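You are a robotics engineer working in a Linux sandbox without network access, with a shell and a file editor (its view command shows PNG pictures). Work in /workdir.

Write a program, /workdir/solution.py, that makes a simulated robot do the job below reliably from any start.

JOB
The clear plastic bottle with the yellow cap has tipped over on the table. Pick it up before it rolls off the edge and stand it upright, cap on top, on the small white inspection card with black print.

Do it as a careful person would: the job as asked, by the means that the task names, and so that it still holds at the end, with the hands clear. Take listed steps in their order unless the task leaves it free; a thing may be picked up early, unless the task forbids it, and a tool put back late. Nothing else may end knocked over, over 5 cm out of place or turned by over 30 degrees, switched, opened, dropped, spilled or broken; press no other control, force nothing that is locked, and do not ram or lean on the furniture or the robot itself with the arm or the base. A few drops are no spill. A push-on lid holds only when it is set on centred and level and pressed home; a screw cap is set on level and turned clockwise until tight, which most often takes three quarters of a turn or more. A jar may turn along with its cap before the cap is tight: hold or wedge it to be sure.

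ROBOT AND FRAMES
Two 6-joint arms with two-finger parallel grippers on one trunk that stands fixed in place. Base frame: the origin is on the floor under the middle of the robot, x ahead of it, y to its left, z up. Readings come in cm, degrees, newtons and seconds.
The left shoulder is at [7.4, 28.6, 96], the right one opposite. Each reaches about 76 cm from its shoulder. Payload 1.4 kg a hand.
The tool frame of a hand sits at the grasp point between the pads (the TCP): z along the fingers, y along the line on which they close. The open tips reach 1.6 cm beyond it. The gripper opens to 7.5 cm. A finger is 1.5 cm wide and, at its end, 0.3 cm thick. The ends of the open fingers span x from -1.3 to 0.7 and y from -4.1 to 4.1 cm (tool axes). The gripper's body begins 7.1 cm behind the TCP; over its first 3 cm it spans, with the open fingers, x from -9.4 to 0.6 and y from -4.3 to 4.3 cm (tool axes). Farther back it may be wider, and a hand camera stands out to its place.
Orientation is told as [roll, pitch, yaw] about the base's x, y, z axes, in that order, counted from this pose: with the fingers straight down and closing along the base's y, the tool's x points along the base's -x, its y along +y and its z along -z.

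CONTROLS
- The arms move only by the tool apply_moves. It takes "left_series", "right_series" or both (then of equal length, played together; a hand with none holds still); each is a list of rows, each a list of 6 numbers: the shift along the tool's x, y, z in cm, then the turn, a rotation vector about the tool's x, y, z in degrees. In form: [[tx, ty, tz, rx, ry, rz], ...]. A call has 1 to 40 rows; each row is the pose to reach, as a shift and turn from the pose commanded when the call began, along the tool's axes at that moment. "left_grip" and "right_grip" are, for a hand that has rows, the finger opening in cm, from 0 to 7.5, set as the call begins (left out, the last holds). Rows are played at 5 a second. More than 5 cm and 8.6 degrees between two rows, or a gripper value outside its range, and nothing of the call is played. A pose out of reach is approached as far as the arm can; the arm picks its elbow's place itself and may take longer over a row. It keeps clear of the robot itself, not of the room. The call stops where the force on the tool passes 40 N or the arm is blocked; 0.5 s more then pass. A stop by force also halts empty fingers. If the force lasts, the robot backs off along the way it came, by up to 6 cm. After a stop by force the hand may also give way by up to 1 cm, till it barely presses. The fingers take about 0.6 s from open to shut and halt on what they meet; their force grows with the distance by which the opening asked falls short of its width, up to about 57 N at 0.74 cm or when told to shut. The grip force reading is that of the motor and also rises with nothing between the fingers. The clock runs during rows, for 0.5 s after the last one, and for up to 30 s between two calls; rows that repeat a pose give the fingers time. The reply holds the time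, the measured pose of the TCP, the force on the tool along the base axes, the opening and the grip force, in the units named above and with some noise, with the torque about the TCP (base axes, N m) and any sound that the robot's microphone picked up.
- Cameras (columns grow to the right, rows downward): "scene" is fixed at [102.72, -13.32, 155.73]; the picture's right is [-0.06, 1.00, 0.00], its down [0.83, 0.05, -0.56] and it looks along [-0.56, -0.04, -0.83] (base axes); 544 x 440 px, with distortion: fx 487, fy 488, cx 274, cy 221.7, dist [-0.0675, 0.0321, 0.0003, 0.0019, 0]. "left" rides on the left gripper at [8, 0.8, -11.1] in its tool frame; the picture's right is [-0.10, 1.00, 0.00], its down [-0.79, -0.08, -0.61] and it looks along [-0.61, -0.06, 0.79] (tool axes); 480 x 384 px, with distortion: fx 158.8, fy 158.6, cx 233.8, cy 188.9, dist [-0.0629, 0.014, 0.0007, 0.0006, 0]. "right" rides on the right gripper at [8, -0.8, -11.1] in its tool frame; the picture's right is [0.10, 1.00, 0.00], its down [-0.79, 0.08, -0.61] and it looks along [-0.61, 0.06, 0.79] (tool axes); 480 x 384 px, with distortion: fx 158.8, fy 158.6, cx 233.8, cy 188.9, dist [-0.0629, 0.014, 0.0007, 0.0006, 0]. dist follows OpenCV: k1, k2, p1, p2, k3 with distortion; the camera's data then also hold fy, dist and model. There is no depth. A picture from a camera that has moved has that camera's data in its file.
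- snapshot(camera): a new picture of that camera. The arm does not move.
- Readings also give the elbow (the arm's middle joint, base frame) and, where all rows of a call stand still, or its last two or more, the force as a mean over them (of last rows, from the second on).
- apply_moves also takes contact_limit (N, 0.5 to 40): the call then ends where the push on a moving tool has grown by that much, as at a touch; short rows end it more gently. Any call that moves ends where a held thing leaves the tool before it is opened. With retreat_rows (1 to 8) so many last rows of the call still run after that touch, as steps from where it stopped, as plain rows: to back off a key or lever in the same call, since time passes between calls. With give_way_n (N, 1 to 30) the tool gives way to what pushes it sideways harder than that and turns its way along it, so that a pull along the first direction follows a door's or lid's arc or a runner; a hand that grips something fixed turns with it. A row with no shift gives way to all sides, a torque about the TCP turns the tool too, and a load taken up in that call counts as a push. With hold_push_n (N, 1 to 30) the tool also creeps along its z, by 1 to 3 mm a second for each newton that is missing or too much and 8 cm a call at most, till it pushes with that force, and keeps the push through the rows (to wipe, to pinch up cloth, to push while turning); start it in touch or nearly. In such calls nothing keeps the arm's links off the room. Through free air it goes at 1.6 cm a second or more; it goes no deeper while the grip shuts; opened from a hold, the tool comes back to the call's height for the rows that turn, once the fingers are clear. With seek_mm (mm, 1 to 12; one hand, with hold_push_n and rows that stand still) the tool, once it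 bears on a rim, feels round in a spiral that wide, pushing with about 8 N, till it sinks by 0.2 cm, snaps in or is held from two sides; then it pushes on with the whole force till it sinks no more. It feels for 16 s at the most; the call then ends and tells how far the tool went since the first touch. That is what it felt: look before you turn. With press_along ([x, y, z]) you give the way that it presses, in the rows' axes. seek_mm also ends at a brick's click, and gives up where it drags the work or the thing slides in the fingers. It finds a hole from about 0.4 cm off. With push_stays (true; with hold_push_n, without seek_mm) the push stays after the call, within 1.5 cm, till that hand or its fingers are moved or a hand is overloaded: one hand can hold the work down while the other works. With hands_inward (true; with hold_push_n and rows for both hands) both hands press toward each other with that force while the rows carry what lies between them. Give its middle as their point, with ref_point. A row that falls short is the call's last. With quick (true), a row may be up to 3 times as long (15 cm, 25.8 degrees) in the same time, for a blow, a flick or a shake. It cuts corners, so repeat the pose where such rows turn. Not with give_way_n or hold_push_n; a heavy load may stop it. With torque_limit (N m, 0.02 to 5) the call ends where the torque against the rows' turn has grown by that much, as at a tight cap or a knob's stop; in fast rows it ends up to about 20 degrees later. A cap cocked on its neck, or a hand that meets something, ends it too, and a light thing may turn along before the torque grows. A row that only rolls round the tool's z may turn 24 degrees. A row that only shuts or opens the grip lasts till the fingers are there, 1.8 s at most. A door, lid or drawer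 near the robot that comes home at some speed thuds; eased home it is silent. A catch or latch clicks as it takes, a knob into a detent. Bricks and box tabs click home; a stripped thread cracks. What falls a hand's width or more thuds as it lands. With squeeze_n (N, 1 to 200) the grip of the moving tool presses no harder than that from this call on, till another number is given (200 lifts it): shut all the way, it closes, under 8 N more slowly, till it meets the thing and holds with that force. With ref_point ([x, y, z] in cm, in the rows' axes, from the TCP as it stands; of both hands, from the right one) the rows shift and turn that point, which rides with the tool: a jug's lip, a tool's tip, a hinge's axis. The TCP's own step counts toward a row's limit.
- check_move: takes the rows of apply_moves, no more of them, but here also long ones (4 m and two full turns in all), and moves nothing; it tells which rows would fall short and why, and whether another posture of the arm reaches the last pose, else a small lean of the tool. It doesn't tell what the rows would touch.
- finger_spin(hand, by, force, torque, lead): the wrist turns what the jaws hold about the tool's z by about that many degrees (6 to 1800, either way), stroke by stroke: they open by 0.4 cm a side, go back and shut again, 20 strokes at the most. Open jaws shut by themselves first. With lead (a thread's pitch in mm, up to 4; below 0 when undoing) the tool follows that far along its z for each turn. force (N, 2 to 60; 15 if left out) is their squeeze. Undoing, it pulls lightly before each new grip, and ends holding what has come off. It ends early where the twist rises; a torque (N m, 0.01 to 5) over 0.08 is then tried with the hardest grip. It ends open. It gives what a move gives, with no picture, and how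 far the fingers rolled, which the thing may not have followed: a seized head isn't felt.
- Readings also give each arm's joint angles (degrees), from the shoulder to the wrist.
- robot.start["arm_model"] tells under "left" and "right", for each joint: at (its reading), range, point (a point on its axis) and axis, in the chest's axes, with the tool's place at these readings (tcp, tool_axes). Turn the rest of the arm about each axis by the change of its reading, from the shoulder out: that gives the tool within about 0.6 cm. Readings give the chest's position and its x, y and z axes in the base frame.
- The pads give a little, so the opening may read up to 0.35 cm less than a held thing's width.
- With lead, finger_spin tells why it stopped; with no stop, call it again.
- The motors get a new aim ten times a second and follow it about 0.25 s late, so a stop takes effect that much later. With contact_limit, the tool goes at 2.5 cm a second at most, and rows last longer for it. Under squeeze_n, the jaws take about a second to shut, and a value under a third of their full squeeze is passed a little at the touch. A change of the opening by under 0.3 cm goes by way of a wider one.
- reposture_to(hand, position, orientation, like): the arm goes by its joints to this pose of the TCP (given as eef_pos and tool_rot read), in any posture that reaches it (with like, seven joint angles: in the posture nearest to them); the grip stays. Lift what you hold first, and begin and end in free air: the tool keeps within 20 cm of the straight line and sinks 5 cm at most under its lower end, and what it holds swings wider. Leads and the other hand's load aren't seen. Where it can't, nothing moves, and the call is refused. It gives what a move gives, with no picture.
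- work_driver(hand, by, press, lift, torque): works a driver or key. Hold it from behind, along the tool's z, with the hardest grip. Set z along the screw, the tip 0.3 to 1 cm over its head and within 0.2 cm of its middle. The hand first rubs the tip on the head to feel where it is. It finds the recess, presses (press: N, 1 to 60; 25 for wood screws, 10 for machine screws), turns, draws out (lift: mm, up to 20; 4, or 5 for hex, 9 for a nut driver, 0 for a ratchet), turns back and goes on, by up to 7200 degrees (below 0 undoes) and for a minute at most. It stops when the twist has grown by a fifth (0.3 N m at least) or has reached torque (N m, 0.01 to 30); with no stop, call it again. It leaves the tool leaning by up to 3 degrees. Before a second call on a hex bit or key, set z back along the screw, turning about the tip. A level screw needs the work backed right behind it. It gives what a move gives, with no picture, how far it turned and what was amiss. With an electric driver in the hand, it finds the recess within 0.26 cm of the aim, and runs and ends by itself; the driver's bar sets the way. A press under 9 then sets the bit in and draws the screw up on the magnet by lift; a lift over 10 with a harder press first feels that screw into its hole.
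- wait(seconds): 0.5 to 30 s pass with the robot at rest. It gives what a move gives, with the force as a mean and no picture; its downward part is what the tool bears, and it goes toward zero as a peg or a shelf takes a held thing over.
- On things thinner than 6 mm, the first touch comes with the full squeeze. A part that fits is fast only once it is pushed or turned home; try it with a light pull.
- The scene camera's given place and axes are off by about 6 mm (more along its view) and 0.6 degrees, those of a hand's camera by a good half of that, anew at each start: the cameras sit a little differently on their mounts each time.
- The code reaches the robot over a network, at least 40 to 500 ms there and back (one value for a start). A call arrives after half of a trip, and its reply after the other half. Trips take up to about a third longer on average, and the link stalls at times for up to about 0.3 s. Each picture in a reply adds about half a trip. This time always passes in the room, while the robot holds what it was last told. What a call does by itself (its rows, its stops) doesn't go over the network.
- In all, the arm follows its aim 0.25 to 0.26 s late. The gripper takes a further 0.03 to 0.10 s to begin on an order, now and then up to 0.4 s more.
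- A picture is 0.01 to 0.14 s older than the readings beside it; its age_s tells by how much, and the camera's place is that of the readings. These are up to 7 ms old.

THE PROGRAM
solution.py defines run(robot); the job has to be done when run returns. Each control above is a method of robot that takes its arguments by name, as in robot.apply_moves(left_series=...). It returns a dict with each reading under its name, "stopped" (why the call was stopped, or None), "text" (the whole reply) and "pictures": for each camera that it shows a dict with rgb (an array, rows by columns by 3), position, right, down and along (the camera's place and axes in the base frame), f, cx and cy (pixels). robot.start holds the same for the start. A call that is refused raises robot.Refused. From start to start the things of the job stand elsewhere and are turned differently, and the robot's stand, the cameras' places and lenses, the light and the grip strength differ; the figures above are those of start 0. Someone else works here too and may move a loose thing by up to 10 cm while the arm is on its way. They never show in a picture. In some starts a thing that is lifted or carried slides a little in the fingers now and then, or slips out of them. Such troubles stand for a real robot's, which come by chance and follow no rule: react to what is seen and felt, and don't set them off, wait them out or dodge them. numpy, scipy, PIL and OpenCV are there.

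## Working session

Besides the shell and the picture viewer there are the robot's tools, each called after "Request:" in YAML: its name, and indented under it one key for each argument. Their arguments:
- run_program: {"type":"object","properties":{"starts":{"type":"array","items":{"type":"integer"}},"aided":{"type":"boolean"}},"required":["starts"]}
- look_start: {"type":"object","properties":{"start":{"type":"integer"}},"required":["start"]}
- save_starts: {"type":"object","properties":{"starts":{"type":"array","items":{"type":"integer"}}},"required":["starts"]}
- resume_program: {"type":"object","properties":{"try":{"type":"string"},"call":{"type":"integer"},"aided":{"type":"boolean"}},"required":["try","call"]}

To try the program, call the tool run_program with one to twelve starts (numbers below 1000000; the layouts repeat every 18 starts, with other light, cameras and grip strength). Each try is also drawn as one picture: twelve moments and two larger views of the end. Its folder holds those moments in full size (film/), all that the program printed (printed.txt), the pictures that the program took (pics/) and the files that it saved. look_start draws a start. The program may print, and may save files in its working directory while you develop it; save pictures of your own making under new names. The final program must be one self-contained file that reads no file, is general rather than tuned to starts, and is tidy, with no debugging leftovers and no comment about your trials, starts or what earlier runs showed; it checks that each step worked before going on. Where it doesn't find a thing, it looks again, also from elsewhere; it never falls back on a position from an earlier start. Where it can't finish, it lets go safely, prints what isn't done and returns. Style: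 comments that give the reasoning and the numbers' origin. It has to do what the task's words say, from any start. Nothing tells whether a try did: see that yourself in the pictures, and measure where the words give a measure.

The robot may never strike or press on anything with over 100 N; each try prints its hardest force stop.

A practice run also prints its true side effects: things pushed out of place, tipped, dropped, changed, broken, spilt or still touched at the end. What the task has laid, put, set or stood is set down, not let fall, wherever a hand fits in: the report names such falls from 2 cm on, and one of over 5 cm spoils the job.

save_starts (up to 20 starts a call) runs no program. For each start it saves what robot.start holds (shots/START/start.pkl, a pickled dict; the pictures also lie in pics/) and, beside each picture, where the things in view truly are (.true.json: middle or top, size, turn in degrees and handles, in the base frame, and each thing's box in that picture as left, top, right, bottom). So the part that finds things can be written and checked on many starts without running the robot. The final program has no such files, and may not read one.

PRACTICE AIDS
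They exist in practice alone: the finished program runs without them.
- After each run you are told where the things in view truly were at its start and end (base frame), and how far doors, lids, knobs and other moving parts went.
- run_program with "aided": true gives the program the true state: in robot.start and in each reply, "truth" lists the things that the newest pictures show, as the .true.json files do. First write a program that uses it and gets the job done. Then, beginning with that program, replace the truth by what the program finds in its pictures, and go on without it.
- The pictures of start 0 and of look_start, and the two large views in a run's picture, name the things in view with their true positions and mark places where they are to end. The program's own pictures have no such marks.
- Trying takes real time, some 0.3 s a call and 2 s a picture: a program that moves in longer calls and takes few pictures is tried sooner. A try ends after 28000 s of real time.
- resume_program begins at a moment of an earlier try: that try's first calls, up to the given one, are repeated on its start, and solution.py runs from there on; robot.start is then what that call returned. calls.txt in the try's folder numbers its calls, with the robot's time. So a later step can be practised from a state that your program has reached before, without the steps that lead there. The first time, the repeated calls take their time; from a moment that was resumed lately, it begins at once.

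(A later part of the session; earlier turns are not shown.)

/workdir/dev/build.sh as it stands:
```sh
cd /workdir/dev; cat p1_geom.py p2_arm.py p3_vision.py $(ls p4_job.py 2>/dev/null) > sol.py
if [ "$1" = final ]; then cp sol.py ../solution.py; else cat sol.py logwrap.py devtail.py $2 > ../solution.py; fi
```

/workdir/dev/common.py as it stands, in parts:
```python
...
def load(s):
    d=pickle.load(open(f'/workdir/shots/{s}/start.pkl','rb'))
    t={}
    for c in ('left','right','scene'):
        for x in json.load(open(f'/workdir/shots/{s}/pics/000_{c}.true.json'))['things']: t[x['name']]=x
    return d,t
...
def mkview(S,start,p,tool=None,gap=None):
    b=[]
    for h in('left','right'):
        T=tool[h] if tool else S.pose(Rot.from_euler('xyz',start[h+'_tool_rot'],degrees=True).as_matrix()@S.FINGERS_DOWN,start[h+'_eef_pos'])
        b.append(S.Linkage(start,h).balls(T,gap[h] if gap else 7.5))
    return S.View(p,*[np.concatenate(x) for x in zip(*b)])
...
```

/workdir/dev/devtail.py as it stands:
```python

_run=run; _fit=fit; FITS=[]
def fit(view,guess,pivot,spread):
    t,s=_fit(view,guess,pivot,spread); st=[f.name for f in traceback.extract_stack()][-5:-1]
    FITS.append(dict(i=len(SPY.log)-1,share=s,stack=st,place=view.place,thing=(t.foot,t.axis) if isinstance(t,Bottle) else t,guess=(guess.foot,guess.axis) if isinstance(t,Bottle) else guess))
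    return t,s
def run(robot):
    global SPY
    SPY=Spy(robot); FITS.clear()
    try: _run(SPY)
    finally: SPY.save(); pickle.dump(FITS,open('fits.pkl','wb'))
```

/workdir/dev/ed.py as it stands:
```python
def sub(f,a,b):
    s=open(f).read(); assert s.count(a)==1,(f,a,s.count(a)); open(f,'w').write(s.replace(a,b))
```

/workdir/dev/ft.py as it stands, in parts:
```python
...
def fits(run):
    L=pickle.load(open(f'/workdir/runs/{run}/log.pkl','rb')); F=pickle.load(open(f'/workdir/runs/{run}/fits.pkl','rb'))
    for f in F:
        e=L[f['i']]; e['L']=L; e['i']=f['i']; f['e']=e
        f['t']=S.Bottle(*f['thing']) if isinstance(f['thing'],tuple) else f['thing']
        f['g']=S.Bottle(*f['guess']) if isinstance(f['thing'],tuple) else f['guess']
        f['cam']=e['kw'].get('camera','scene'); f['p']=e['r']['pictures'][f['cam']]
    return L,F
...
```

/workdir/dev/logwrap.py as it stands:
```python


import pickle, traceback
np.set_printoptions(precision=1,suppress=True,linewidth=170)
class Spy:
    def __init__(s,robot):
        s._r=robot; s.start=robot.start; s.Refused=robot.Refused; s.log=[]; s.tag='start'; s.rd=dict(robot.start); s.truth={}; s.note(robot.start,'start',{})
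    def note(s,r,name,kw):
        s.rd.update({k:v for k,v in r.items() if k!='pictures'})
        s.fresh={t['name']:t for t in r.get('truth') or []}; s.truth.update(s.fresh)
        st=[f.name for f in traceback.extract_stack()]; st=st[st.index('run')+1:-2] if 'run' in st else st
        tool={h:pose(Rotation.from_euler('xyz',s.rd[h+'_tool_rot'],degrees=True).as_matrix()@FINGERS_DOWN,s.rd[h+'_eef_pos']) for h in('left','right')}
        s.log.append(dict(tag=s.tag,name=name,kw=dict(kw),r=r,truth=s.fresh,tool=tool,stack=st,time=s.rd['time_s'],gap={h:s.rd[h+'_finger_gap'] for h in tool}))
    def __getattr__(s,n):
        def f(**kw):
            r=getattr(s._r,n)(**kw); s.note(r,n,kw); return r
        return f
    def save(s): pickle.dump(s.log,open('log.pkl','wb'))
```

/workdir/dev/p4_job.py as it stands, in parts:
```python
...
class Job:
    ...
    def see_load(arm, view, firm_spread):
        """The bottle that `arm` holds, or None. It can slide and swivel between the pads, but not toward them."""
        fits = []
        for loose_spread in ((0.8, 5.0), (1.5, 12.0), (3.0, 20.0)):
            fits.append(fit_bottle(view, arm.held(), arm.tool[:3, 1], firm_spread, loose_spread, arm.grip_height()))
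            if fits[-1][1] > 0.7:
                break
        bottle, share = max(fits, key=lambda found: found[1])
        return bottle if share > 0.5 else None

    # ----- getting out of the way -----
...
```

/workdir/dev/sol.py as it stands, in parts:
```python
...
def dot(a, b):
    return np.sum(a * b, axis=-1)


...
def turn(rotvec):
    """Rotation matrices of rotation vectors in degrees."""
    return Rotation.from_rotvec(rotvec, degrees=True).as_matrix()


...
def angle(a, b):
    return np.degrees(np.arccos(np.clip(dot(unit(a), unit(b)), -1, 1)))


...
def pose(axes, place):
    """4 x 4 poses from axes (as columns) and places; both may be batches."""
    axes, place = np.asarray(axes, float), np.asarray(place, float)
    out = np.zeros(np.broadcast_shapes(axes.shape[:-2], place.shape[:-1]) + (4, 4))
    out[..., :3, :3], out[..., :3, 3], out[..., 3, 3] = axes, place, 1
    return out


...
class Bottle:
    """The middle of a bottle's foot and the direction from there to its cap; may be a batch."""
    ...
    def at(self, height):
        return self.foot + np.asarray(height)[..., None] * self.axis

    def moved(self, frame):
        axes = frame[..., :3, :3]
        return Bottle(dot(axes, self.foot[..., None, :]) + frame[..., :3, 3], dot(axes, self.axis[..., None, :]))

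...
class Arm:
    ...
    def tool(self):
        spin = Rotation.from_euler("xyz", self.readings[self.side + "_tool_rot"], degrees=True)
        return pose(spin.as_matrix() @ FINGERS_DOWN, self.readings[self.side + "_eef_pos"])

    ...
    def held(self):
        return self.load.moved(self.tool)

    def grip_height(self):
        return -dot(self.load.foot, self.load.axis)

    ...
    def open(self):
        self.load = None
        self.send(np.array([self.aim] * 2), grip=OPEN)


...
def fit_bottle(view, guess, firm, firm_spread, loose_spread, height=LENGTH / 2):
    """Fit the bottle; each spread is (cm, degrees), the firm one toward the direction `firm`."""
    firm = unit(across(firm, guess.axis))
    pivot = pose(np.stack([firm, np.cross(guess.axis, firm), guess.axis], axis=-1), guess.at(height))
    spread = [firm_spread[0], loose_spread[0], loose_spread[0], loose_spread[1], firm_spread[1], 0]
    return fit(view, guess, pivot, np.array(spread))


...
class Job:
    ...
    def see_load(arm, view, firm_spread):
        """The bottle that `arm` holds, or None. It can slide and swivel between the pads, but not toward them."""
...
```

View /workdir/pics/a.png

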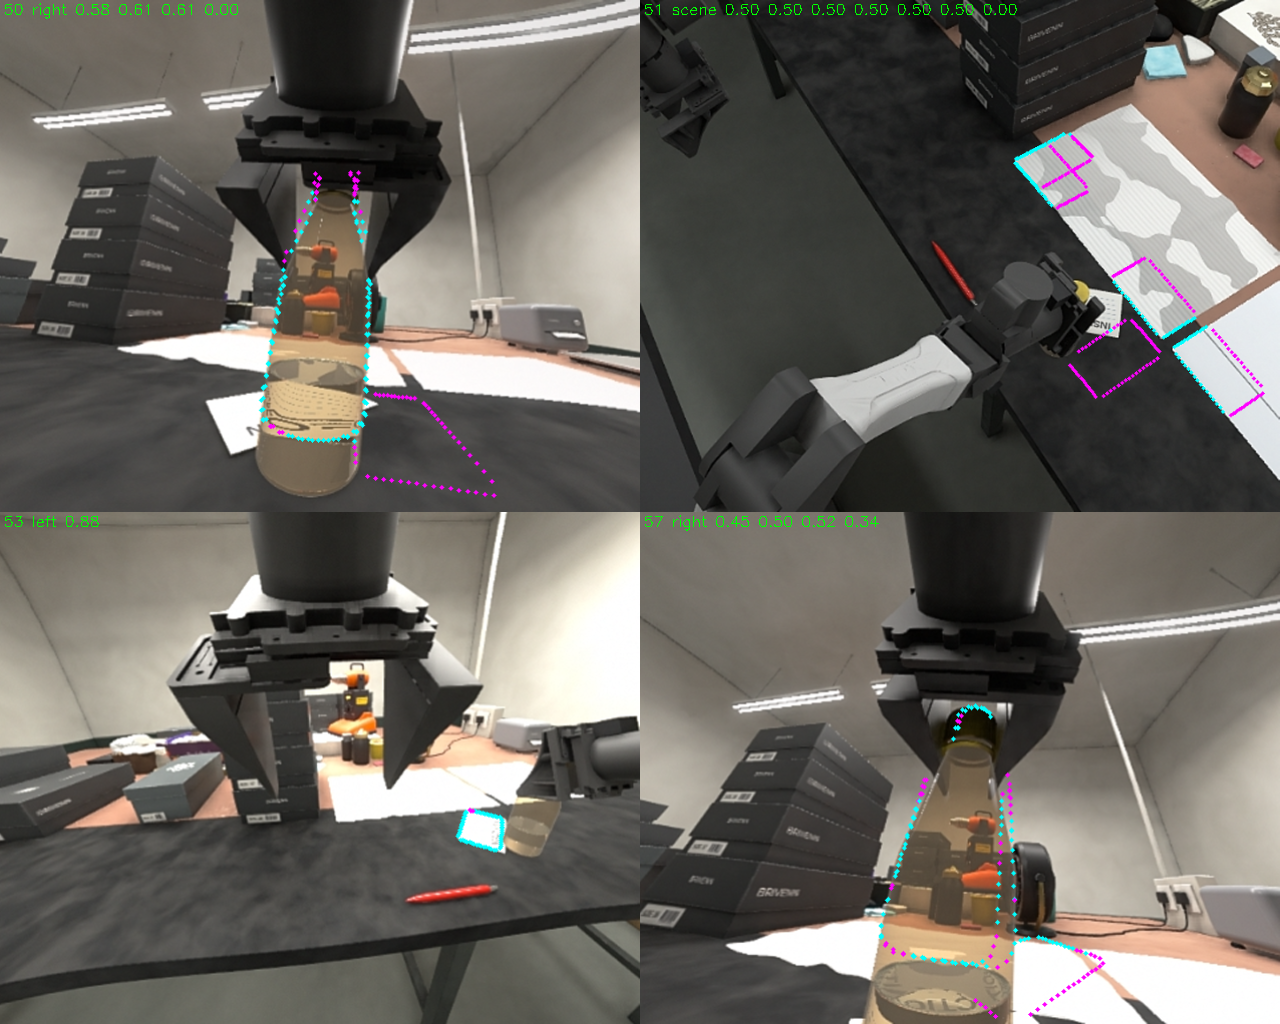

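```bash
cd /workdir/dev; cat st.py; python st.py '013*'; head -3 ../runs/013_start8/printed.txt; python tl.py 013_start8 | tail -22
```

```text
from ft import *
import glob
np.set_printoptions(precision=1,suppress=True,linewidth=190)
for pat in sys.argv[1:]:
  for f in sorted(glob.glob(f'/workdir/runs/{pat}/log.pkl')):
    run=f.split('/')[-2]; L,F=fits(run)
    def last(*keys):
        for e in L[::-1]:
            if e['name']=='apply_moves' and all(k in e['stack'] for k in keys): return e
    def tb(e): return e['truth'].get('cleaner bottle',{}) if e else {}
    a,b,c=last('stand','travel') or last('stand','convey'),last('stand','move'),last('touch_down')
    B=[x for x in F if 'aim_at_card' in x['stack'] and isinstance(x['t'],S.Bottle)]; C=[x for x in F if 'aim_at_card' in x['stack'] and not isinstance(x['t'],S.Bottle)]
    sw=lambda x: np.degrees(np.cross(x['g'].axis,x['t'].axis)@x['e']['tool'][x['cam']][:3,1])
    t=L[-1]['truth']; 
    off=np.subtract(t['cleaner bottle']['centre'],t['inspection card']['centre'])[:2] if 'inspection card' in t and 'cleaner bottle' in t else None
    print(run,'tilt',[tb(e).get('tilt') for e in(a,b,c)],'z',[round(tb(e).get('centre',[0,0,85])[2]-85,1) for e in(a,b,c)],'swivel',np.array([sw(x) for x in B[-2:]]),'share',[round(x['share'],2) for x in B[-2:]+C[-2:]],'card n',np.degrees(C[-1]['t'][:2,2]),'off',off)
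013_start0 tilt [None, 3, 3] z [0, 2.0, 0.1] swivel [0.3 0.2] share [np.float64(0.85), np.float64(0.93), np.float64(1.0), np.float64(1.0)] card n [-2.3 -0.5] off [0.4 0.1]
013_start1 tilt [None, 1, 2] z [0, 2.2, 0.1] swivel [-0.9  0.4] share [np.float64(0.9), np.float64(0.92), np.float64(1.0), np.float64(1.0)] card n [ 0.5 -2.8] off [0.5 0.3]
013_start11 tilt [None, 1, 3] z [0, 2.1, 0.1] swivel [2.4 1.7] share [np.float64(0.85), np.float64(0.86), np.float64(0.93), np.float64(1.0)] card n [-2.2 -0.8] off [-0.2  0.2]
013_start13 tilt [6, 2, 4] z [0.0, 2.3, 0.1] swivel [-0.5  1.8] share [np.float64(0.77), np.float64(0.73), np.float64(0.89), np.float64(0.96)] card n [-1.3  1.3] off [0.3 0.1]
013_start14 tilt [None, 1, 1] z [0, 2.0, 0.1] swivel [1.1 0. ] share [np.float64(0.74), np.float64(0.82), np.float64(1.0), np.float64(1.0)] card n [1.5 2.3] off [-0.6 -0.3]
013_start16 tilt [None, 3, 3] z [0, 1.9, 0.1] swivel [-0.3 -0.1] share [np.float64(0.96), np.float64(0.96), np.float64(1.0), np.float64(1.0)] card n [ 1.4 -0.9] off [0.2 0.4]
013_start2 tilt [None, 3, 3] z [0, 2.0, 0.1] swivel [-0.2  0.7] share [np.float64(0.88), np.float64(0.88), np.float64(0.88), np.float64(1.0)] card n [-2.5  1.8] off [1.2 0.2]
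013_start3 tilt [None, 2, 4] z [0, 2.1, 0.1] swivel [1.  1.6] share [np.float64(0.9), np.float64(0.82), np.float64(1.0), np.float64(1.0)] card n [-2.6 -0.9] off [ 0.4 -0.1]
013_start4 tilt [None, 4, 5] z [0, 2.1, 0.2] swivel [1.1 0.6] share [np.float64(0.85), np.float64(0.77), np.float64(1.0), np.float64(1.0)] card n [-0.5 -0.5] off [-0.3  0. ]
013_start5 tilt [None, 3, 4] z [0, 1.0, 0.1] swivel [4.4 0.5] share [np.float64(0.85), np.float64(0.91), np.float64(1.0), np.float64(1.0)] card n [3.5 5.3] off [0.4 0. ]
013_start8 tilt [None, 3, 6] z [0, 1.8, 0.2] swivel [0.5 0.4] share [np.float64(0.9), np.float64(0.89), np.float64(1.0), np.float64(1.0)] card n [-4.2  0.6] off [1.7 0.5]
013_start9 tilt [None, 2, 4] z [0, 2.4, 0.1] swivel [1.7 1. ] share [np.float64(0.81), np.float64(0.75), np.float64(1.0), np.float64(1.0)] card n [-1.2 -0.6] off [ 0.  -0.1]
TEST card [5.3 7.8]
Setback: the card is no longer where it was seen.
The bottle stands on the card.
15 step/step/hand_over/open l 29.5 2 [66.8 -6.2 86.3] gap 7.52 ([68.3, -9.4, 86.6], -144.0, 71) [-1.3 -0.2  3.3]   
16 step/step/hand_over/clear_away l 31.1 5 [63.2 -0.6 88.2] gap 7.52 ([68.3, -9.4, 86.5], -144.0, 71) [-1.1 -0.3 10.2]   
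17 step/step/hand_over/clear_away/park/travel l 35.1 17 [ 34.1  29.9 100.4] gap 7.52 ([68.3, -9.4, 86.5], -144.0, 71) [-29.2 -39.3  22.5]   
18 step/step/stand r 41.2 27 [ 64.  -11.8  87.8] gap 5.58 ([64.2, -12.6, 87.2], -145.0, 2) [ 0.5 -0.9  0.3]   
19 step/step/stand/aim_at_card/look snapshot ['right']  
20 step/step/stand/move r 45.1 15 [ 66.5 -22.8  86.8] gap 5.56 ([66.4, -23.1, 86.4], -151.0, 4) [ 0.4 -0.3  0.1]   
21 step/step/stand/aim_at_card/look snapshot ['right']  
22 step/step/stand/find_card_again/<genexpr>/overviews/look snapshot ['scene']  
23 clear_away/park/travel l 47.3 3 [34.1 30.1 99.9] gap 7.52 ([66.4, -23.1, 86.4], -151.0, 4) [-27.6 -53.3  21.2]   
24 step/step/stand r 49.5 8 [ 64.  -17.9  88.2] gap 5.56 ([64.1, -18.6, 87.6], -153.0, 3) [ 0.5 -0.7  0.3]   
25 step/step/stand/aim_at_card/look snapshot ['right']  
26 step/step/stand/move r 51.8 7 [ 64.2 -23.4  87.3] gap 5.52 ([64.2, -23.8, 86.8], -153.0, 3) [ 0.5 -0.4  0.2]   
27 step/step/stand/aim_at_card/look snapshot ['right']  
28 step/step/stand/touch_down/touch_down r 54.0 6 [ 64.4 -23.5  86.4] gap 5.52 ([64.5, -23.8, 85.2], -155.0, 7) [ 1.1 -0.3  0.4]   
29 step/step/stand/touch_down/touch_down r 55.0 2 [ 64.3 -23.5  86.4] gap 5.52 ([64.3, -23.9, 85.2], -155.0, 6) [ 1.2 -0.3  0.4]  card->[63.7, -24.6, 76.1]  
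30 step/step/stand/let_go/open r 56.2 2 [ 64.1 -23.6  86.3] gap 7.51 ([65.4, -24.1, 85.0], -156.0, 0) [ 0.8 -0.6  1.6]   
31 step/step/stand/let_go/look snapshot ['right']  
32 step/step/stand/let_go r 59.8 13 [ 52.9 -25.1  90.4] gap 7.51 ([65.4, -24.1, 85.0], -156.0, 0) [ 0.8 -0.3 13.7]   
33 step/step/stand/look snapshot ['right']  
34 finish/clear_away/park/travel l 61.4 3 [ 33.9  30.  100.1] gap 7.52 ([65.4, -24.1, 85.0], -156.0, 0) [-26.3 -54.2  22.8]   
35 finish/clear_away r 63.0 5 [ 46.4 -25.9  93.2] gap 7.51 ([65.4, -24.1, 85.0], -156.0, 0) [ 1.3 -0.1 20.7]   
36 finish/clear_away/park/travel r 65.9 11 [ 34.  -30.1 100. ] gap 7.51 ([65.4, -24.1, 85.0], -156.0, 0) [-26.6   5.9  22.4]   
```

```bash
cd /workdir/dev; cat common.py | head -60; nproc; cat > ev4.py <<'EOF'
# how well does see_load recover from slides / swivels in the hand?
from ft import *
import glob, multiprocessing as mp, types
def one(run):
    L,F=fits(run); out=[]; seen=set(); rng=np.random.default_rng(1)
    for f in F:
        if 'see_load' not in f['stack'] or f['i'] in seen or f['share']<.7: continue
        seen.add(f['i']); e=f['e']; own='aim_at_card' in e['stack']
        hand=f['cam'] if own else {'left':'right','right':'left'}[f['cam']]
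        v=mkview(S,L[0]['r'],f['p'],e['tool'],e['gap']); v.place=f['place']; T=e['tool'][hand]; t,g=f['t'],f['g']
        for ax,dp,sw in((1,0,0),(2,0,0),(0,0,15),(1,0.7,-12),(0,1.2,0),(0,0,-25)):
            ch=T@S.pose(S.turn([0,sw,0]),[0,0,-dp])@np.linalg.inv(T); b=S.Bottle(g.at(ax),g.axis).moved(ch)
            arm=types.SimpleNamespace(held=lambda:b,tool=T,grip_height=lambda:-S.dot(b.foot-T[:3,3],b.axis))
            r=S.Job.see_load(arm,v,(0.3,1.5) if own else (1.0,4.0))
            out.append((own,(ax,dp,sw),run,f['i'],None if r is None else (np.linalg.norm(r.foot-t.foot),S.angle(r.axis,t.axis))))
    return out
if __name__=='__main__':
    runs=[f.split('/')[-2] for p in sys.argv[1:] for f in sorted(glob.glob(f'/workdir/runs/{p}/fits.pkl'))]
    R=sum(mp.Pool().map(one,runs),[])
    for own in(True,False):
        for k in sorted({r[1] for r in R}):
            q=[r for r in R if r[0]==own and r[1]==k]; bad=[(r[2][-7:],r[3],np.round(r[4],1).tolist()) for r in q if r[4] and (r[4][0]>.8 or r[4][1]>5)]
            print('own' if own else 'taker',k,len(q),'none',sum(r[4] is None for r in q),'bad',len(bad),bad[:5])
EOF
export OMP_NUM_THREADS=1; time python ev4.py '012*' '013*'
```

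```text
import pickle, json, numpy as np, cv2
from scipy.spatial.transform import Rotation as Rot
def load(s):
    d=pickle.load(open(f'/workdir/shots/{s}/start.pkl','rb'))
    t={}
    for c in ('left','right','scene'):
        for x in json.load(open(f'/workdir/shots/{s}/pics/000_{c}.true.json'))['things']: t[x['name']]=x
    return d,t
def proj(p,P):
    P=np.asarray(P,float)
    R=np.array([p['right'],p['down'],p['along']]); q=(P-p['position'])@R.T
    x=q[...,0]/q[...,2]; y=q[...,1]/q[...,2]; k1,k2,p1,p2,k3=p['dist']; r=x*x+y*y
    g=1+k1*r+k2*r*r+k3*r**3
    return np.stack([p['f']*(x*g+2*p1*x*y+p2*(r+2*x*x))+p['cx'],p['fy']*(y*g+p1*(r+2*y*y)+2*p2*x*y)+p['cy']],-1)
def ortho(p,z=76,x0=40,x1=115,y0=-55,y1=55,k=4):
    X,Y=np.meshgrid(np.arange(x1,x0,-1/k),np.arange(y1,y0,-1/k),indexing='ij')
    uv=proj(p,np.stack([X,Y,X*0+z],-1)).astype(np.float32)
    return cv2.remap(p['rgb'],uv[...,0],uv[...,1],cv2.INTER_LINEAR)
import glob
def pics(pat,tags=None,cams=None):
    for f in sorted(glob.glob(f'/workdir/runs/{pat}/log.pkl')):
        L=pickle.load(open(f,'rb'))
        for i,e in enumerate(L):
            for c,p in (e['r'].get('pictures') or {}).items():
                if (tags and e['tag'] not in tags) or (cams and c not in cams): continue
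                e['L']=L; e['i']=i; yield f.split('/')[-2],e,c,p
def tile(ims,cols,out='/workdir/pics/a.png'):
    ims=list(ims)
    while len(ims)%cols: ims.append(ims[0]*0)
    cv2.imwrite(out,np.vstack([np.hstack(ims[i:i+cols]) for i in range(0,len(ims),cols)])[...,::-1])
import os
STARTS=sorted(int(x) for x in os.listdir('/workdir/shots'))
np.set_printoptions(precision=1,suppress=True,linewidth=170)
def mkview(S,start,p,tool=None,gap=None):
    b=[]
    for h in('left','right'):
        T=tool[h] if tool else S.pose(Rot.from_euler('xyz',start[h+'_tool_rot'],degrees=True).as_matrix()@S.FINGERS_DOWN,start[h+'_eef_pos'])
        b.append(S.Linkage(start,h).balls(T,gap[h] if gap else 7.5))
    return S.View(p,*[np.concatenate(x) for x in zip(*b)])
def draw(S,v,things,k=2,size=150,flip=True,text='',centre=None):
    im=cv2.resize(v.picture['rgb'],None,fx=k,fy=k,interpolation=cv2.INTER_CUBIC); c=None
    for t in things:
        if t is None: continue
        P,n,f,real=S.edges_near(v,t,3); uv=v.project(P)
        if c is None: c=v.project(S.outline(v,t)[1]).mean(0)
        for p,r in zip(uv,real): cv2.circle(im,tuple(((p+.5)*k-.5).round().astype(int)),1,(0,255,255) if r else (255,0,255),-1)
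    if centre is not None: c=v.project(np.array(centre,float))
    if c is None: c=np.array([240,190])
    c=np.clip(c,0,np.array(v.tint.shape[::-1])-1)
    u,w=(c*k).astype(int); im=cv2.copyMakeBorder(im,size,size,size,size,0)[w:w+2*size,u:u+2*size]
    im=np.ascontiguousarray(im[::-1,::-1] if flip else im); cv2.putText(im,text,(2,12),0,.42,(0,255,0)); return im
def true_bottle(S,e):
    L=e['L']; c=None; cap=None
    for sg in(1,-1):
        j=e['i']
        while 0<=j<len(L) and (sg<0 or j==e['i'] or L[j]['name']=='snapshot'):
            t=L[j]['truth']
            if 'cleaner bottle' in t and c is None: c=t['cleaner bottle']
            if 'bottle cap' in t and cap is None: cap=t['bottle cap']
            if sg<0 and L[j]['name']!='snapshot': break
2
own (0, 0, -25) 61 none 0 bad 7 [('start38', 19, [0.5, 5.4]), ('_start0', 39, [0.5, 6.0]), ('_start0', 41, [0.4, 5.8]), ('start13', 30, [0.6, 6.2]), ('start16', 25, [0.5, 5.2])]
own (0, 0, 15) 61 none 1 bad 4 [('start51', 42, [1.1, 6.8]), ('start63', 21, [1.5, 8.4]), ('start13', 82, [0.4, 5.7]), ('_start9', 33, [1.7, 9.4])]
own (0, 1.2, 0) 61 none 0 bad 0 []
own (1, 0, 0) 61 none 0 bad 0 []
own (1, 0.7, -12) 61 none 0 bad 1 [('_start5', 23, [0.2, 5.2])]
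own (2, 0, 0) 61 none 1 bad 3 [('start63', 19, [2.5, 12.2]), ('start14', 19, [1.6, 7.5]), ('_start4', 19, [2.3, 11.5])]
taker (0, 0, -25) 27 none 0 bad 2 [('start48', 11, [0.7, 5.1]), ('start52', 10, [0.8, 0.8])]
taker (0, 0, 15) 27 none 0 bad 1 [('start13', 10, [1.2, 2.5])]
taker (0, 1.2, 0) 27 none 0 bad 1 [('start38', 10, [1.5, 0.3])]
taker (1, 0, 0) 27 none 0 bad 0 []
taker (1, 0.7, -12) 27 none 0 bad 0 []
taker (2, 0, 0) 27 none 0 bad 1 [('start48', 11, [2.6, 2.9])]
real	0m22.925s
user	0m38.713s
sys	0m1.903s
```

```bash
cd /workdir/dev; python - <<'EOF'
from ed import sub
sub('p4_job.py','''        fits = []
        for loose_spread in ((0.8, 5.0), (1.5, 12.0), (3.0, 20.0)):
            fits.append(fit_bottle(view, arm.held(), arm.tool[:3, 1], firm_spread, loose_spread, arm.grip_height()))
            if fits[-1][1] > 0.7:
                break
        bottle, share = max(fits, key=lambda found: found[1])
        return bottle if share > 0.5 else None
''','''        best, needed = None, 0.5
        for loose_spread in ((0.8, 5.0), (1.5, 12.0), (3.0, 20.0)):
            bottle, share = fit_bottle(view, arm.held(), arm.tool[:3, 1], firm_spread, loose_spread, arm.grip_height())
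            if share > needed:
                best, needed = bottle, share + 0.04     # a larger slide has to fit clearly better
        return best
''')
EOF
sh build.sh; export OMP_NUM_THREADS=1; time python ev4.py '012*' '013*'
```

```text
own (0, 0, -25) 61 none 0 bad 0 []
own (0, 0, 15) 61 none 1 bad 2 [('start13', 82, [0.4, 5.7]), ('_start9', 33, [1.7, 9.4])]
own (0, 1.2, 0) 61 none 0 bad 0 []
own (1, 0, 0) 61 none 0 bad 0 []
own (1, 0.7, -12) 61 none 0 bad 0 []
own (2, 0, 0) 61 none 1 bad 3 [('start63', 19, [2.4, 7.2]), ('start14', 19, [1.6, 7.5]), ('_start4', 19, [2.2, 8.1])]
taker (0, 0, -25) 27 none 0 bad 2 [('start48', 11, [0.7, 5.1]), ('start52', 10, [0.8, 0.8])]
taker (0, 0, 15) 27 none 0 bad 0 []
taker (0, 1.2, 0) 27 none 0 bad 1 [('start38', 10, [1.5, 0.3])]
taker (1, 0, 0) 27 none 0 bad 0 []
taker (1, 0.7, -12) 27 none 0 bad 0 []
taker (2, 0, 0) 27 none 0 bad 1 [('start48', 11, [2.8, 2.4])]
real	0m57.708s
user	1m36.412s
sys	0m4.191s
```

```bash
cd /workdir/dev; python - <<'EOF'
import pickle,glob,numpy as np
for f in sorted(glob.glob('/workdir/runs/01*/log.pkl')):
    L=pickle.load(open(f,'rb')); 
    for h in('left','right'):
        g=[round(e['gap'][h],2) for e in L if e['name']=='apply_moves' and 0.5<e['gap'][h]<7.2]
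        if g and (min(g)<5.42 or max(g)>5.7): print(f.split('/')[-2],h,g)
EOF
python - <<'EOF'
import sys; sys.path.insert(0,'/workdir/dev')
from ed import sub
sub('p4_job.py','''        best, needed = None, 0.5
        for loose_spread in ((0.8, 5.0), (1.5, 12.0), (3.0, 20.0)):
            bottle, share = fit_bottle(view, arm.held(), arm.tool[:3, 1], firm_spread, loose_spread, arm.grip_height())
''','''        held, best, needed = arm.held(), None, 0.5
        for slid, *loose_spread in ((0, 0.8, 5), (0, 1.5, 12), (0, 2.5, 22), (3, 1.2, 8), (6, 1.8, 8)):
            bottle, share = fit_bottle(view, Bottle(held.at(-slid), held.axis), arm.tool[:3, 1],
                                       firm_spread, loose_spread, arm.grip_height() + slid)
''')
EOF
sh build.sh; export OMP_NUM_THREADS=1; sed -i 's/(0,0,-25)):/(0,0,-25),(0,0,0),(4,0,0)):/' ev4.py; time python ev4.py '012*' '013*'
cat > /tmp/t.py <<'EOF'
from ft import *
import types
L,F=fits('013_start13'); ims=[]
g0=[f for f in F if f['i']==50][0]; load=g0['g'].moved(np.linalg.inv(g0['e']['tool']['right']))
for i in(50,57):
    f=[f for f in F if f['i']==i][0]; e=f['e']; v=mkview(S,L[0]['r'],f['p'],e['tool'],e['gap']); v.place=f['place']; T=e['tool']['right']; b=load.moved(T)
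    arm=types.SimpleNamespace(held=lambda:b,tool=T,grip_height=lambda:-S.dot(b.foot-T[:3,3],b.axis))
    r=S.Job.see_load(arm,v,(0.3,1.5)); print(b.foot,r and (r.foot,r.axis))
EOF
PYTHONPATH=. python /tmp/t.py
```

```text
010_start28 left [5.59, 5.59, 5.72, 4.92, 5.57, 5.57, 5.62, 5.6, 5.57, 5.57, 5.57, 5.57, 5.57]
011_start38 right [5.71, 5.71, 5.71, 5.71, 5.5, 5.5, 5.5, 5.5, 5.5, 5.5, 5.5, 5.5]
013_start13 right [5.58, 5.58, 5.58, 5.58, 5.58, 5.54, 5.54, 5.54, 5.54, 5.54, 5.52, 4.97, 4.97, 4.97, 4.97, 4.97, 2.89, 2.89, 2.89, 2.89, 2.89, 2.91, 2.91, 2.91, 5.55, 5.55, 5.51, 5.51, 5.51, 5.51, 5.51, 5.51]
013_start14 right [5.53, 5.53, 5.53, 5.53, 5.53, 5.53, 5.53, 5.53, 5.53, 5.53, 5.67, 5.07, 5.07, 5.07, 5.07, 5.07, 5.07]
013_start5 left [5.71, 5.71, 5.71, 5.71, 5.71, 5.71, 5.71, 5.71, 5.71]
own (0, 0, -25) 61 none 0 bad 0 []
own (0, 0, 0) 61 none 0 bad 0 []
own (0, 0, 15) 61 none 0 bad 1 [('start13', 82, [0.4, 5.7])]
own (0, 1.2, 0) 61 none 0 bad 0 []
own (1, 0, 0) 61 none 0 bad 0 []
own (1, 0.7, -12) 61 none 0 bad 0 []
own (2, 0, 0) 61 none 0 bad 0 []
own (4, 0, 0) 61 none 0 bad 1 [('start13', 82, [2.2, 14.2])]
taker (0, 0, -25) 27 none 0 bad 2 [('start48', 11, [0.7, 5.1]), ('start52', 10, [0.8, 0.8])]
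taker (0, 0, 0) 27 none 0 bad 0 []
taker (0, 0, 15) 27 none 0 bad 0 []
taker (0, 1.2, 0) 27 none 0 bad 1 [('start38', 10, [1.5, 0.3])]
taker (1, 0, 0) 27 none 0 bad 0 []
taker (1, 0.7, -12) 27 none 0 bad 0 []
taker (2, 0, 0) 27 none 0 bad 0 []
taker (4, 0, 0) 27 none 0 bad 3 [('start57', 10, [5.7, 9.3]), ('start13', 10, [5.6, 7.1]), ('_start4', 10, [0.9, 0.9])]
real	1m56.934s
user	3m19.029s
sys	0m9.450s
Traceback (most recent call last):
  File "/tmp/t.py", line 1, in <module>
    from ft import *
  File "/workdir/dev/ft.py", line 2, in <module>
    import sol as S
  File "/workdir/dev/sol.py", line 3, in <module>
    import cv2
ModuleNotFoundError: No module named 'cv2'
```

```bash
cd /workdir/dev; cp /tmp/t.py t1.py; python t1.py; cat ../runs/013_start14/printed.txt; python tl.py 013_start14 33 60; python tl.py 010_start28 5 12
```

```text
[ 69.48 -16.69  79.76] (array([ 69.18, -16.62,  76.29]), array([-0.01, -0.02,  1.  ]))
[ 73.88 -11.64  83.84] (array([ 73.15, -10.97,  77.64]), array([-0.16, -0.06,  0.99]))
TEST beside 0.33
The bottle stands on the card.
33 step/step/pick/move r 60.1 8 [ 65.3 -23.2  84.8] gap 7.5 ([70.2, -22.7, 84.8], -149.0, 0) [-2.3 -0.1  4.4]   
34 step/step/pick/look snapshot ['right']  
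35 step/step/pick/move r 62.3 6 [ 70.7 -22.8  82.5] gap 7.5 ([70.2, -22.7, 84.8], -149.0, 0) [-1.8  0.1 -1.5]   
36 step/step/pick/shut r 63.9 4 [ 70.8 -22.9  82.5] gap 5.67 ([70.2, -22.6, 84.8], -149.0, 0) [-1.8  0.3 -1.5]   
37 step/step/pick r 65.9 4 [ 71.  -22.9  86.3] gap 5.07 ([70.0, -22.6, 84.9], -156.0, 3) [ 1.6  0.4 -0.2]   
38 step/step/stand r 68.1 8 [ 64.8 -19.5  86.7] gap 5.07 ([63.9, -19.6, 85.3], -146.0, 3) [ 1.6  0.1 -0.2]   
39 step/step/stand/aim_at_card/look snapshot ['right']  
40 step/step/stand/move r 71.8 13 [ 70.  -11.5  88.4] gap 5.07 ([69.1, -11.7, 87.0], -145.0, 1) [ 1.6  0.2 -0.3]   
41 step/step/stand/aim_at_card/look snapshot ['right']  
42 step/step/stand/touch_down/touch_down r 73.8 6 [ 70.  -11.5  86.5] gap 5.07 ([69.1, -11.7, 85.0], -145.0, 1) [ 1.8  0.2 -0.2]   
43 step/step/stand/touch_down/touch_down r 74.9 2 [ 70.2 -11.5  86.4] gap 5.07 ([69.3, -11.7, 85.1], -146.0, 1) [ 1.6  0.2 -0.3]   
44 step/step/stand/touch_down/touch_down r 75.7 1 [ 70.2 -11.5  86.4] gap 5.07 ([69.4, -11.6, 85.1], -146.0, 1) [ 1.5  0.3 -0.2]   
45 step/step/stand/let_go/open r 76.9 2 [ 70.2 -11.6  86.5] gap 7.45 ([69.5, -11.7, 85.0], -146.0, 0) [ 1.6  0.2 -0.1]   
46 step/step/stand/let_go/look snapshot ['right']  
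47 step/step/stand/let_go r 80.2 12 [ 59.9 -14.6  91.8] gap 7.45 ([69.5, -11.7, 85.0], -146.0, 0) [ 1.8  0.5 12. ]   
48 step/step/stand/look snapshot ['right']  
49 finish/clear_away/park/travel l 81.8 3 [34.1 30.  99.9] gap 7.48 ([69.5, -11.7, 85.0], -146.0, 0) [-30.3 -41.8  23.6]   
50 finish/clear_away r 83.5 5 [ 53.9 -16.2  95.2] gap 7.45 ([69.5, -11.7, 85.0], -146.0, 0) [ 2.4  0.4 19. ]   
51 finish/clear_away/park/travel r 86.3 11 [ 34.  -29.9  99.8] gap 7.45 ([69.5, -11.7, 85.0], -146.0, 0) [-30.7  18.1  23.2]   
5 step/pick/move l 10.9 7 [66.6 13.  78.7] gap 7.49 ([72.7, 13.1, 78.8], -90.0, 91) [-4.7 -0.2  4. ]   
6 step/pick/shut l 13.0 4 [66.6 13.  78.8] gap 5.59 ([72.8, 13.0, 78.8], -89.0, 91) [-4.7 -0.3  4. ]   
7 step/pick l 14.8 4 [66.8 13.  81.7] gap 5.59 ([72.9, 12.9, 81.5], -89.0, 91) [-4.5 -0.4  4.2]   
8 step/hand_over/travel l 18.1 16 [67.3  4.8 84.3] gap 0.0 ([72.1, 6.9, 78.9], -106.0, 90) [3.4 4.  5.3]  stopped in row 11 (left hand): the held thing left the tool; the comma 
9 clear_away/open l 19.9 2 [67.3  4.8 84.3] gap 7.49 ([72.1, 6.9, 78.9], -106.0, 90) [3.5 4.1 5.3]   
10 clear_away l 21.9 5 [62.3  7.9 88.1] gap 7.49 ([72.1, 6.9, 78.9], -106.0, 90) [ 3.5  4.2 12.3]   
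11 clear_away/park/travel l 25.8 14 [ 39.9  30.  101.2] gap 7.49 ([72.1, 6.9, 78.9], -106.0, 90) [-19.5 -22.9  34.1]   
12 clear_away/park/travel r 28.5 8 [ 40.  -30.  101.2] gap 7.5 ([72.1, 6.9, 78.9], -106.0, 90) [-19.4  36.8  34. ]   
```

```bash
cd /workdir/dev; grep -H TEST ../runs/013*/printed.txt; python - <<'EOF'
import pickle,glob,numpy as np
for r in('013_start13','013_start14','013_start5','011_start38','010_start28'):
    L=pickle.load(open(f'/workdir/runs/{r}/log.pkl','rb')); print(r)
    for h in('left','right'):
        print('  ',h,[(i,e['gap'][h],e['r'].get(h+'_grasp_force')) for i,e in enumerate(L) if e['name']=='apply_moves' and 0.5<e['gap'][h]<7.2][:14])
EOF
```

```text
../runs/013_start0/printed.txt:TEST beside 0.8
../runs/013_start1/printed.txt:TEST card [-3.8 -4.5]
../runs/013_start11/printed.txt:TEST bottle [ 0.3 -8.4]
../runs/013_start13/printed.txt:TEST beside 0.9
../runs/013_start14/printed.txt:TEST beside 0.33
../runs/013_start16/printed.txt:TEST card [ 3.3 -7.7]
../runs/013_start2/printed.txt:TEST put 0.32
../runs/013_start3/printed.txt:TEST put 0.56
../runs/013_start4/printed.txt:TEST card [-4.3  3.9]
../runs/013_start5/printed.txt:TEST beside 0.61
../runs/013_start8/printed.txt:TEST card [5.3 7.8]
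../runs/013_start9/printed.txt:TEST bottle [-3.3  4.9]
013_start13
   left [(6, 5.59, 59.8), (7, 5.59, 59.8), (8, 5.55, 57.1), (9, 5.55, 56.4), (11, 5.55, 56.4), (12, 5.55, 55.8), (14, 5.55, 56.2), (15, 5.55, 56.2), (17, 5.55, 55.9), (18, 5.55, 55.7), (19, 5.55, 56.0), (20, 5.55, 56.7), (22, 5.55, 56.0), (24, 5.55, 56.3)]
   right [(25, 5.58, 59.6), (26, 5.58, 59.5), (27, 5.58, 59.6), (28, 5.58, 59.5), (29, 5.58, 60.1), (31, 5.54, 58.0), (33, 5.54, 57.9), (34, 5.54, 58.1), (35, 5.54, 58.2), (36, 5.54, 58.1), (47, 5.52, 60.2), (48, 4.97, 59.8), (49, 4.97, 58.8), (52, 4.97, 59.3)]
013_start14
   left [(6, 5.58, 56.3), (7, 5.58, 57.1), (8, 5.58, 57.5), (9, 5.58, 56.7), (11, 5.58, 56.3), (13, 5.58, 56.8), (14, 5.58, 56.5)]
   right [(14, 5.53, 56.8), (15, 5.53, 57.4), (16, 5.53, 56.9), (17, 5.53, 56.8), (18, 5.53, 56.4), (20, 5.53, 56.3), (22, 5.53, 56.0), (23, 5.53, 56.1), (24, 5.53, 55.7), (25, 5.53, 56.7), (36, 5.67, 57.0), (37, 5.07, 55.7), (38, 5.07, 55.9), (40, 5.07, 55.4)]
013_start5
   left [(6, 5.71, 53.1), (7, 5.71, 52.1), (8, 5.71, 53.2), (9, 5.71, 52.8), (11, 5.71, 52.9), (13, 5.71, 52.5), (14, 5.71, 52.4), (15, 5.71, 52.9), (16, 5.71, 52.9)]
   right [(16, 5.67, 52.9), (17, 5.67, 52.7), (18, 5.67, 52.9), (19, 5.67, 52.4), (20, 5.67, 52.7), (22, 5.67, 53.4), (24, 5.67, 52.9), (25, 5.67, 53.0), (26, 5.67, 52.7), (27, 5.67, 53.3), (38, 5.59, 53.0), (39, 5.59, 52.8), (40, 5.59, 52.5), (42, 5.59, 52.9)]
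011_start38
   left [(6, 5.55, 54.7), (7, 5.55, 54.7), (8, 5.55, 55.0), (9, 5.53, 54.9), (11, 5.53, 55.0), (13, 5.53, 55.6), (14, 5.53, 54.8)]
   right [(14, 5.71, 55.1), (15, 5.71, 54.8), (16, 5.71, 55.4), (17, 5.71, 55.0), (18, 5.5, 51.6), (21, 5.5, 51.5), (23, 5.5, 51.3), (24, 5.5, 51.2), (25, 5.5, 50.6), (27, 5.5, 51.4), (29, 5.5, 51.6), (30, 5.5, 51.5)]
010_start28
   left [(6, 5.59, 53.4), (7, 5.59, 53.3), (19, 5.72, 53.6), (20, 4.92, 52.5), (32, 5.57, 54.5), (33, 5.57, 54.2), (45, 5.62, 54.1), (46, 5.6, 53.4), (47, 5.57, 50.2), (48, 5.57, 50.4), (50, 5.57, 50.8), (52, 5.57, 50.5), (53, 5.57, 50.5)]
   right [(53, 5.66, 54.0), (54, 5.66, 53.9), (55, 5.66, 53.9), (56, 5.66, 53.4), (57, 5.56, 49.2), (59, 5.56, 49.4), (61, 5.56, 49.0), (62, 5.54, 49.4)]
```

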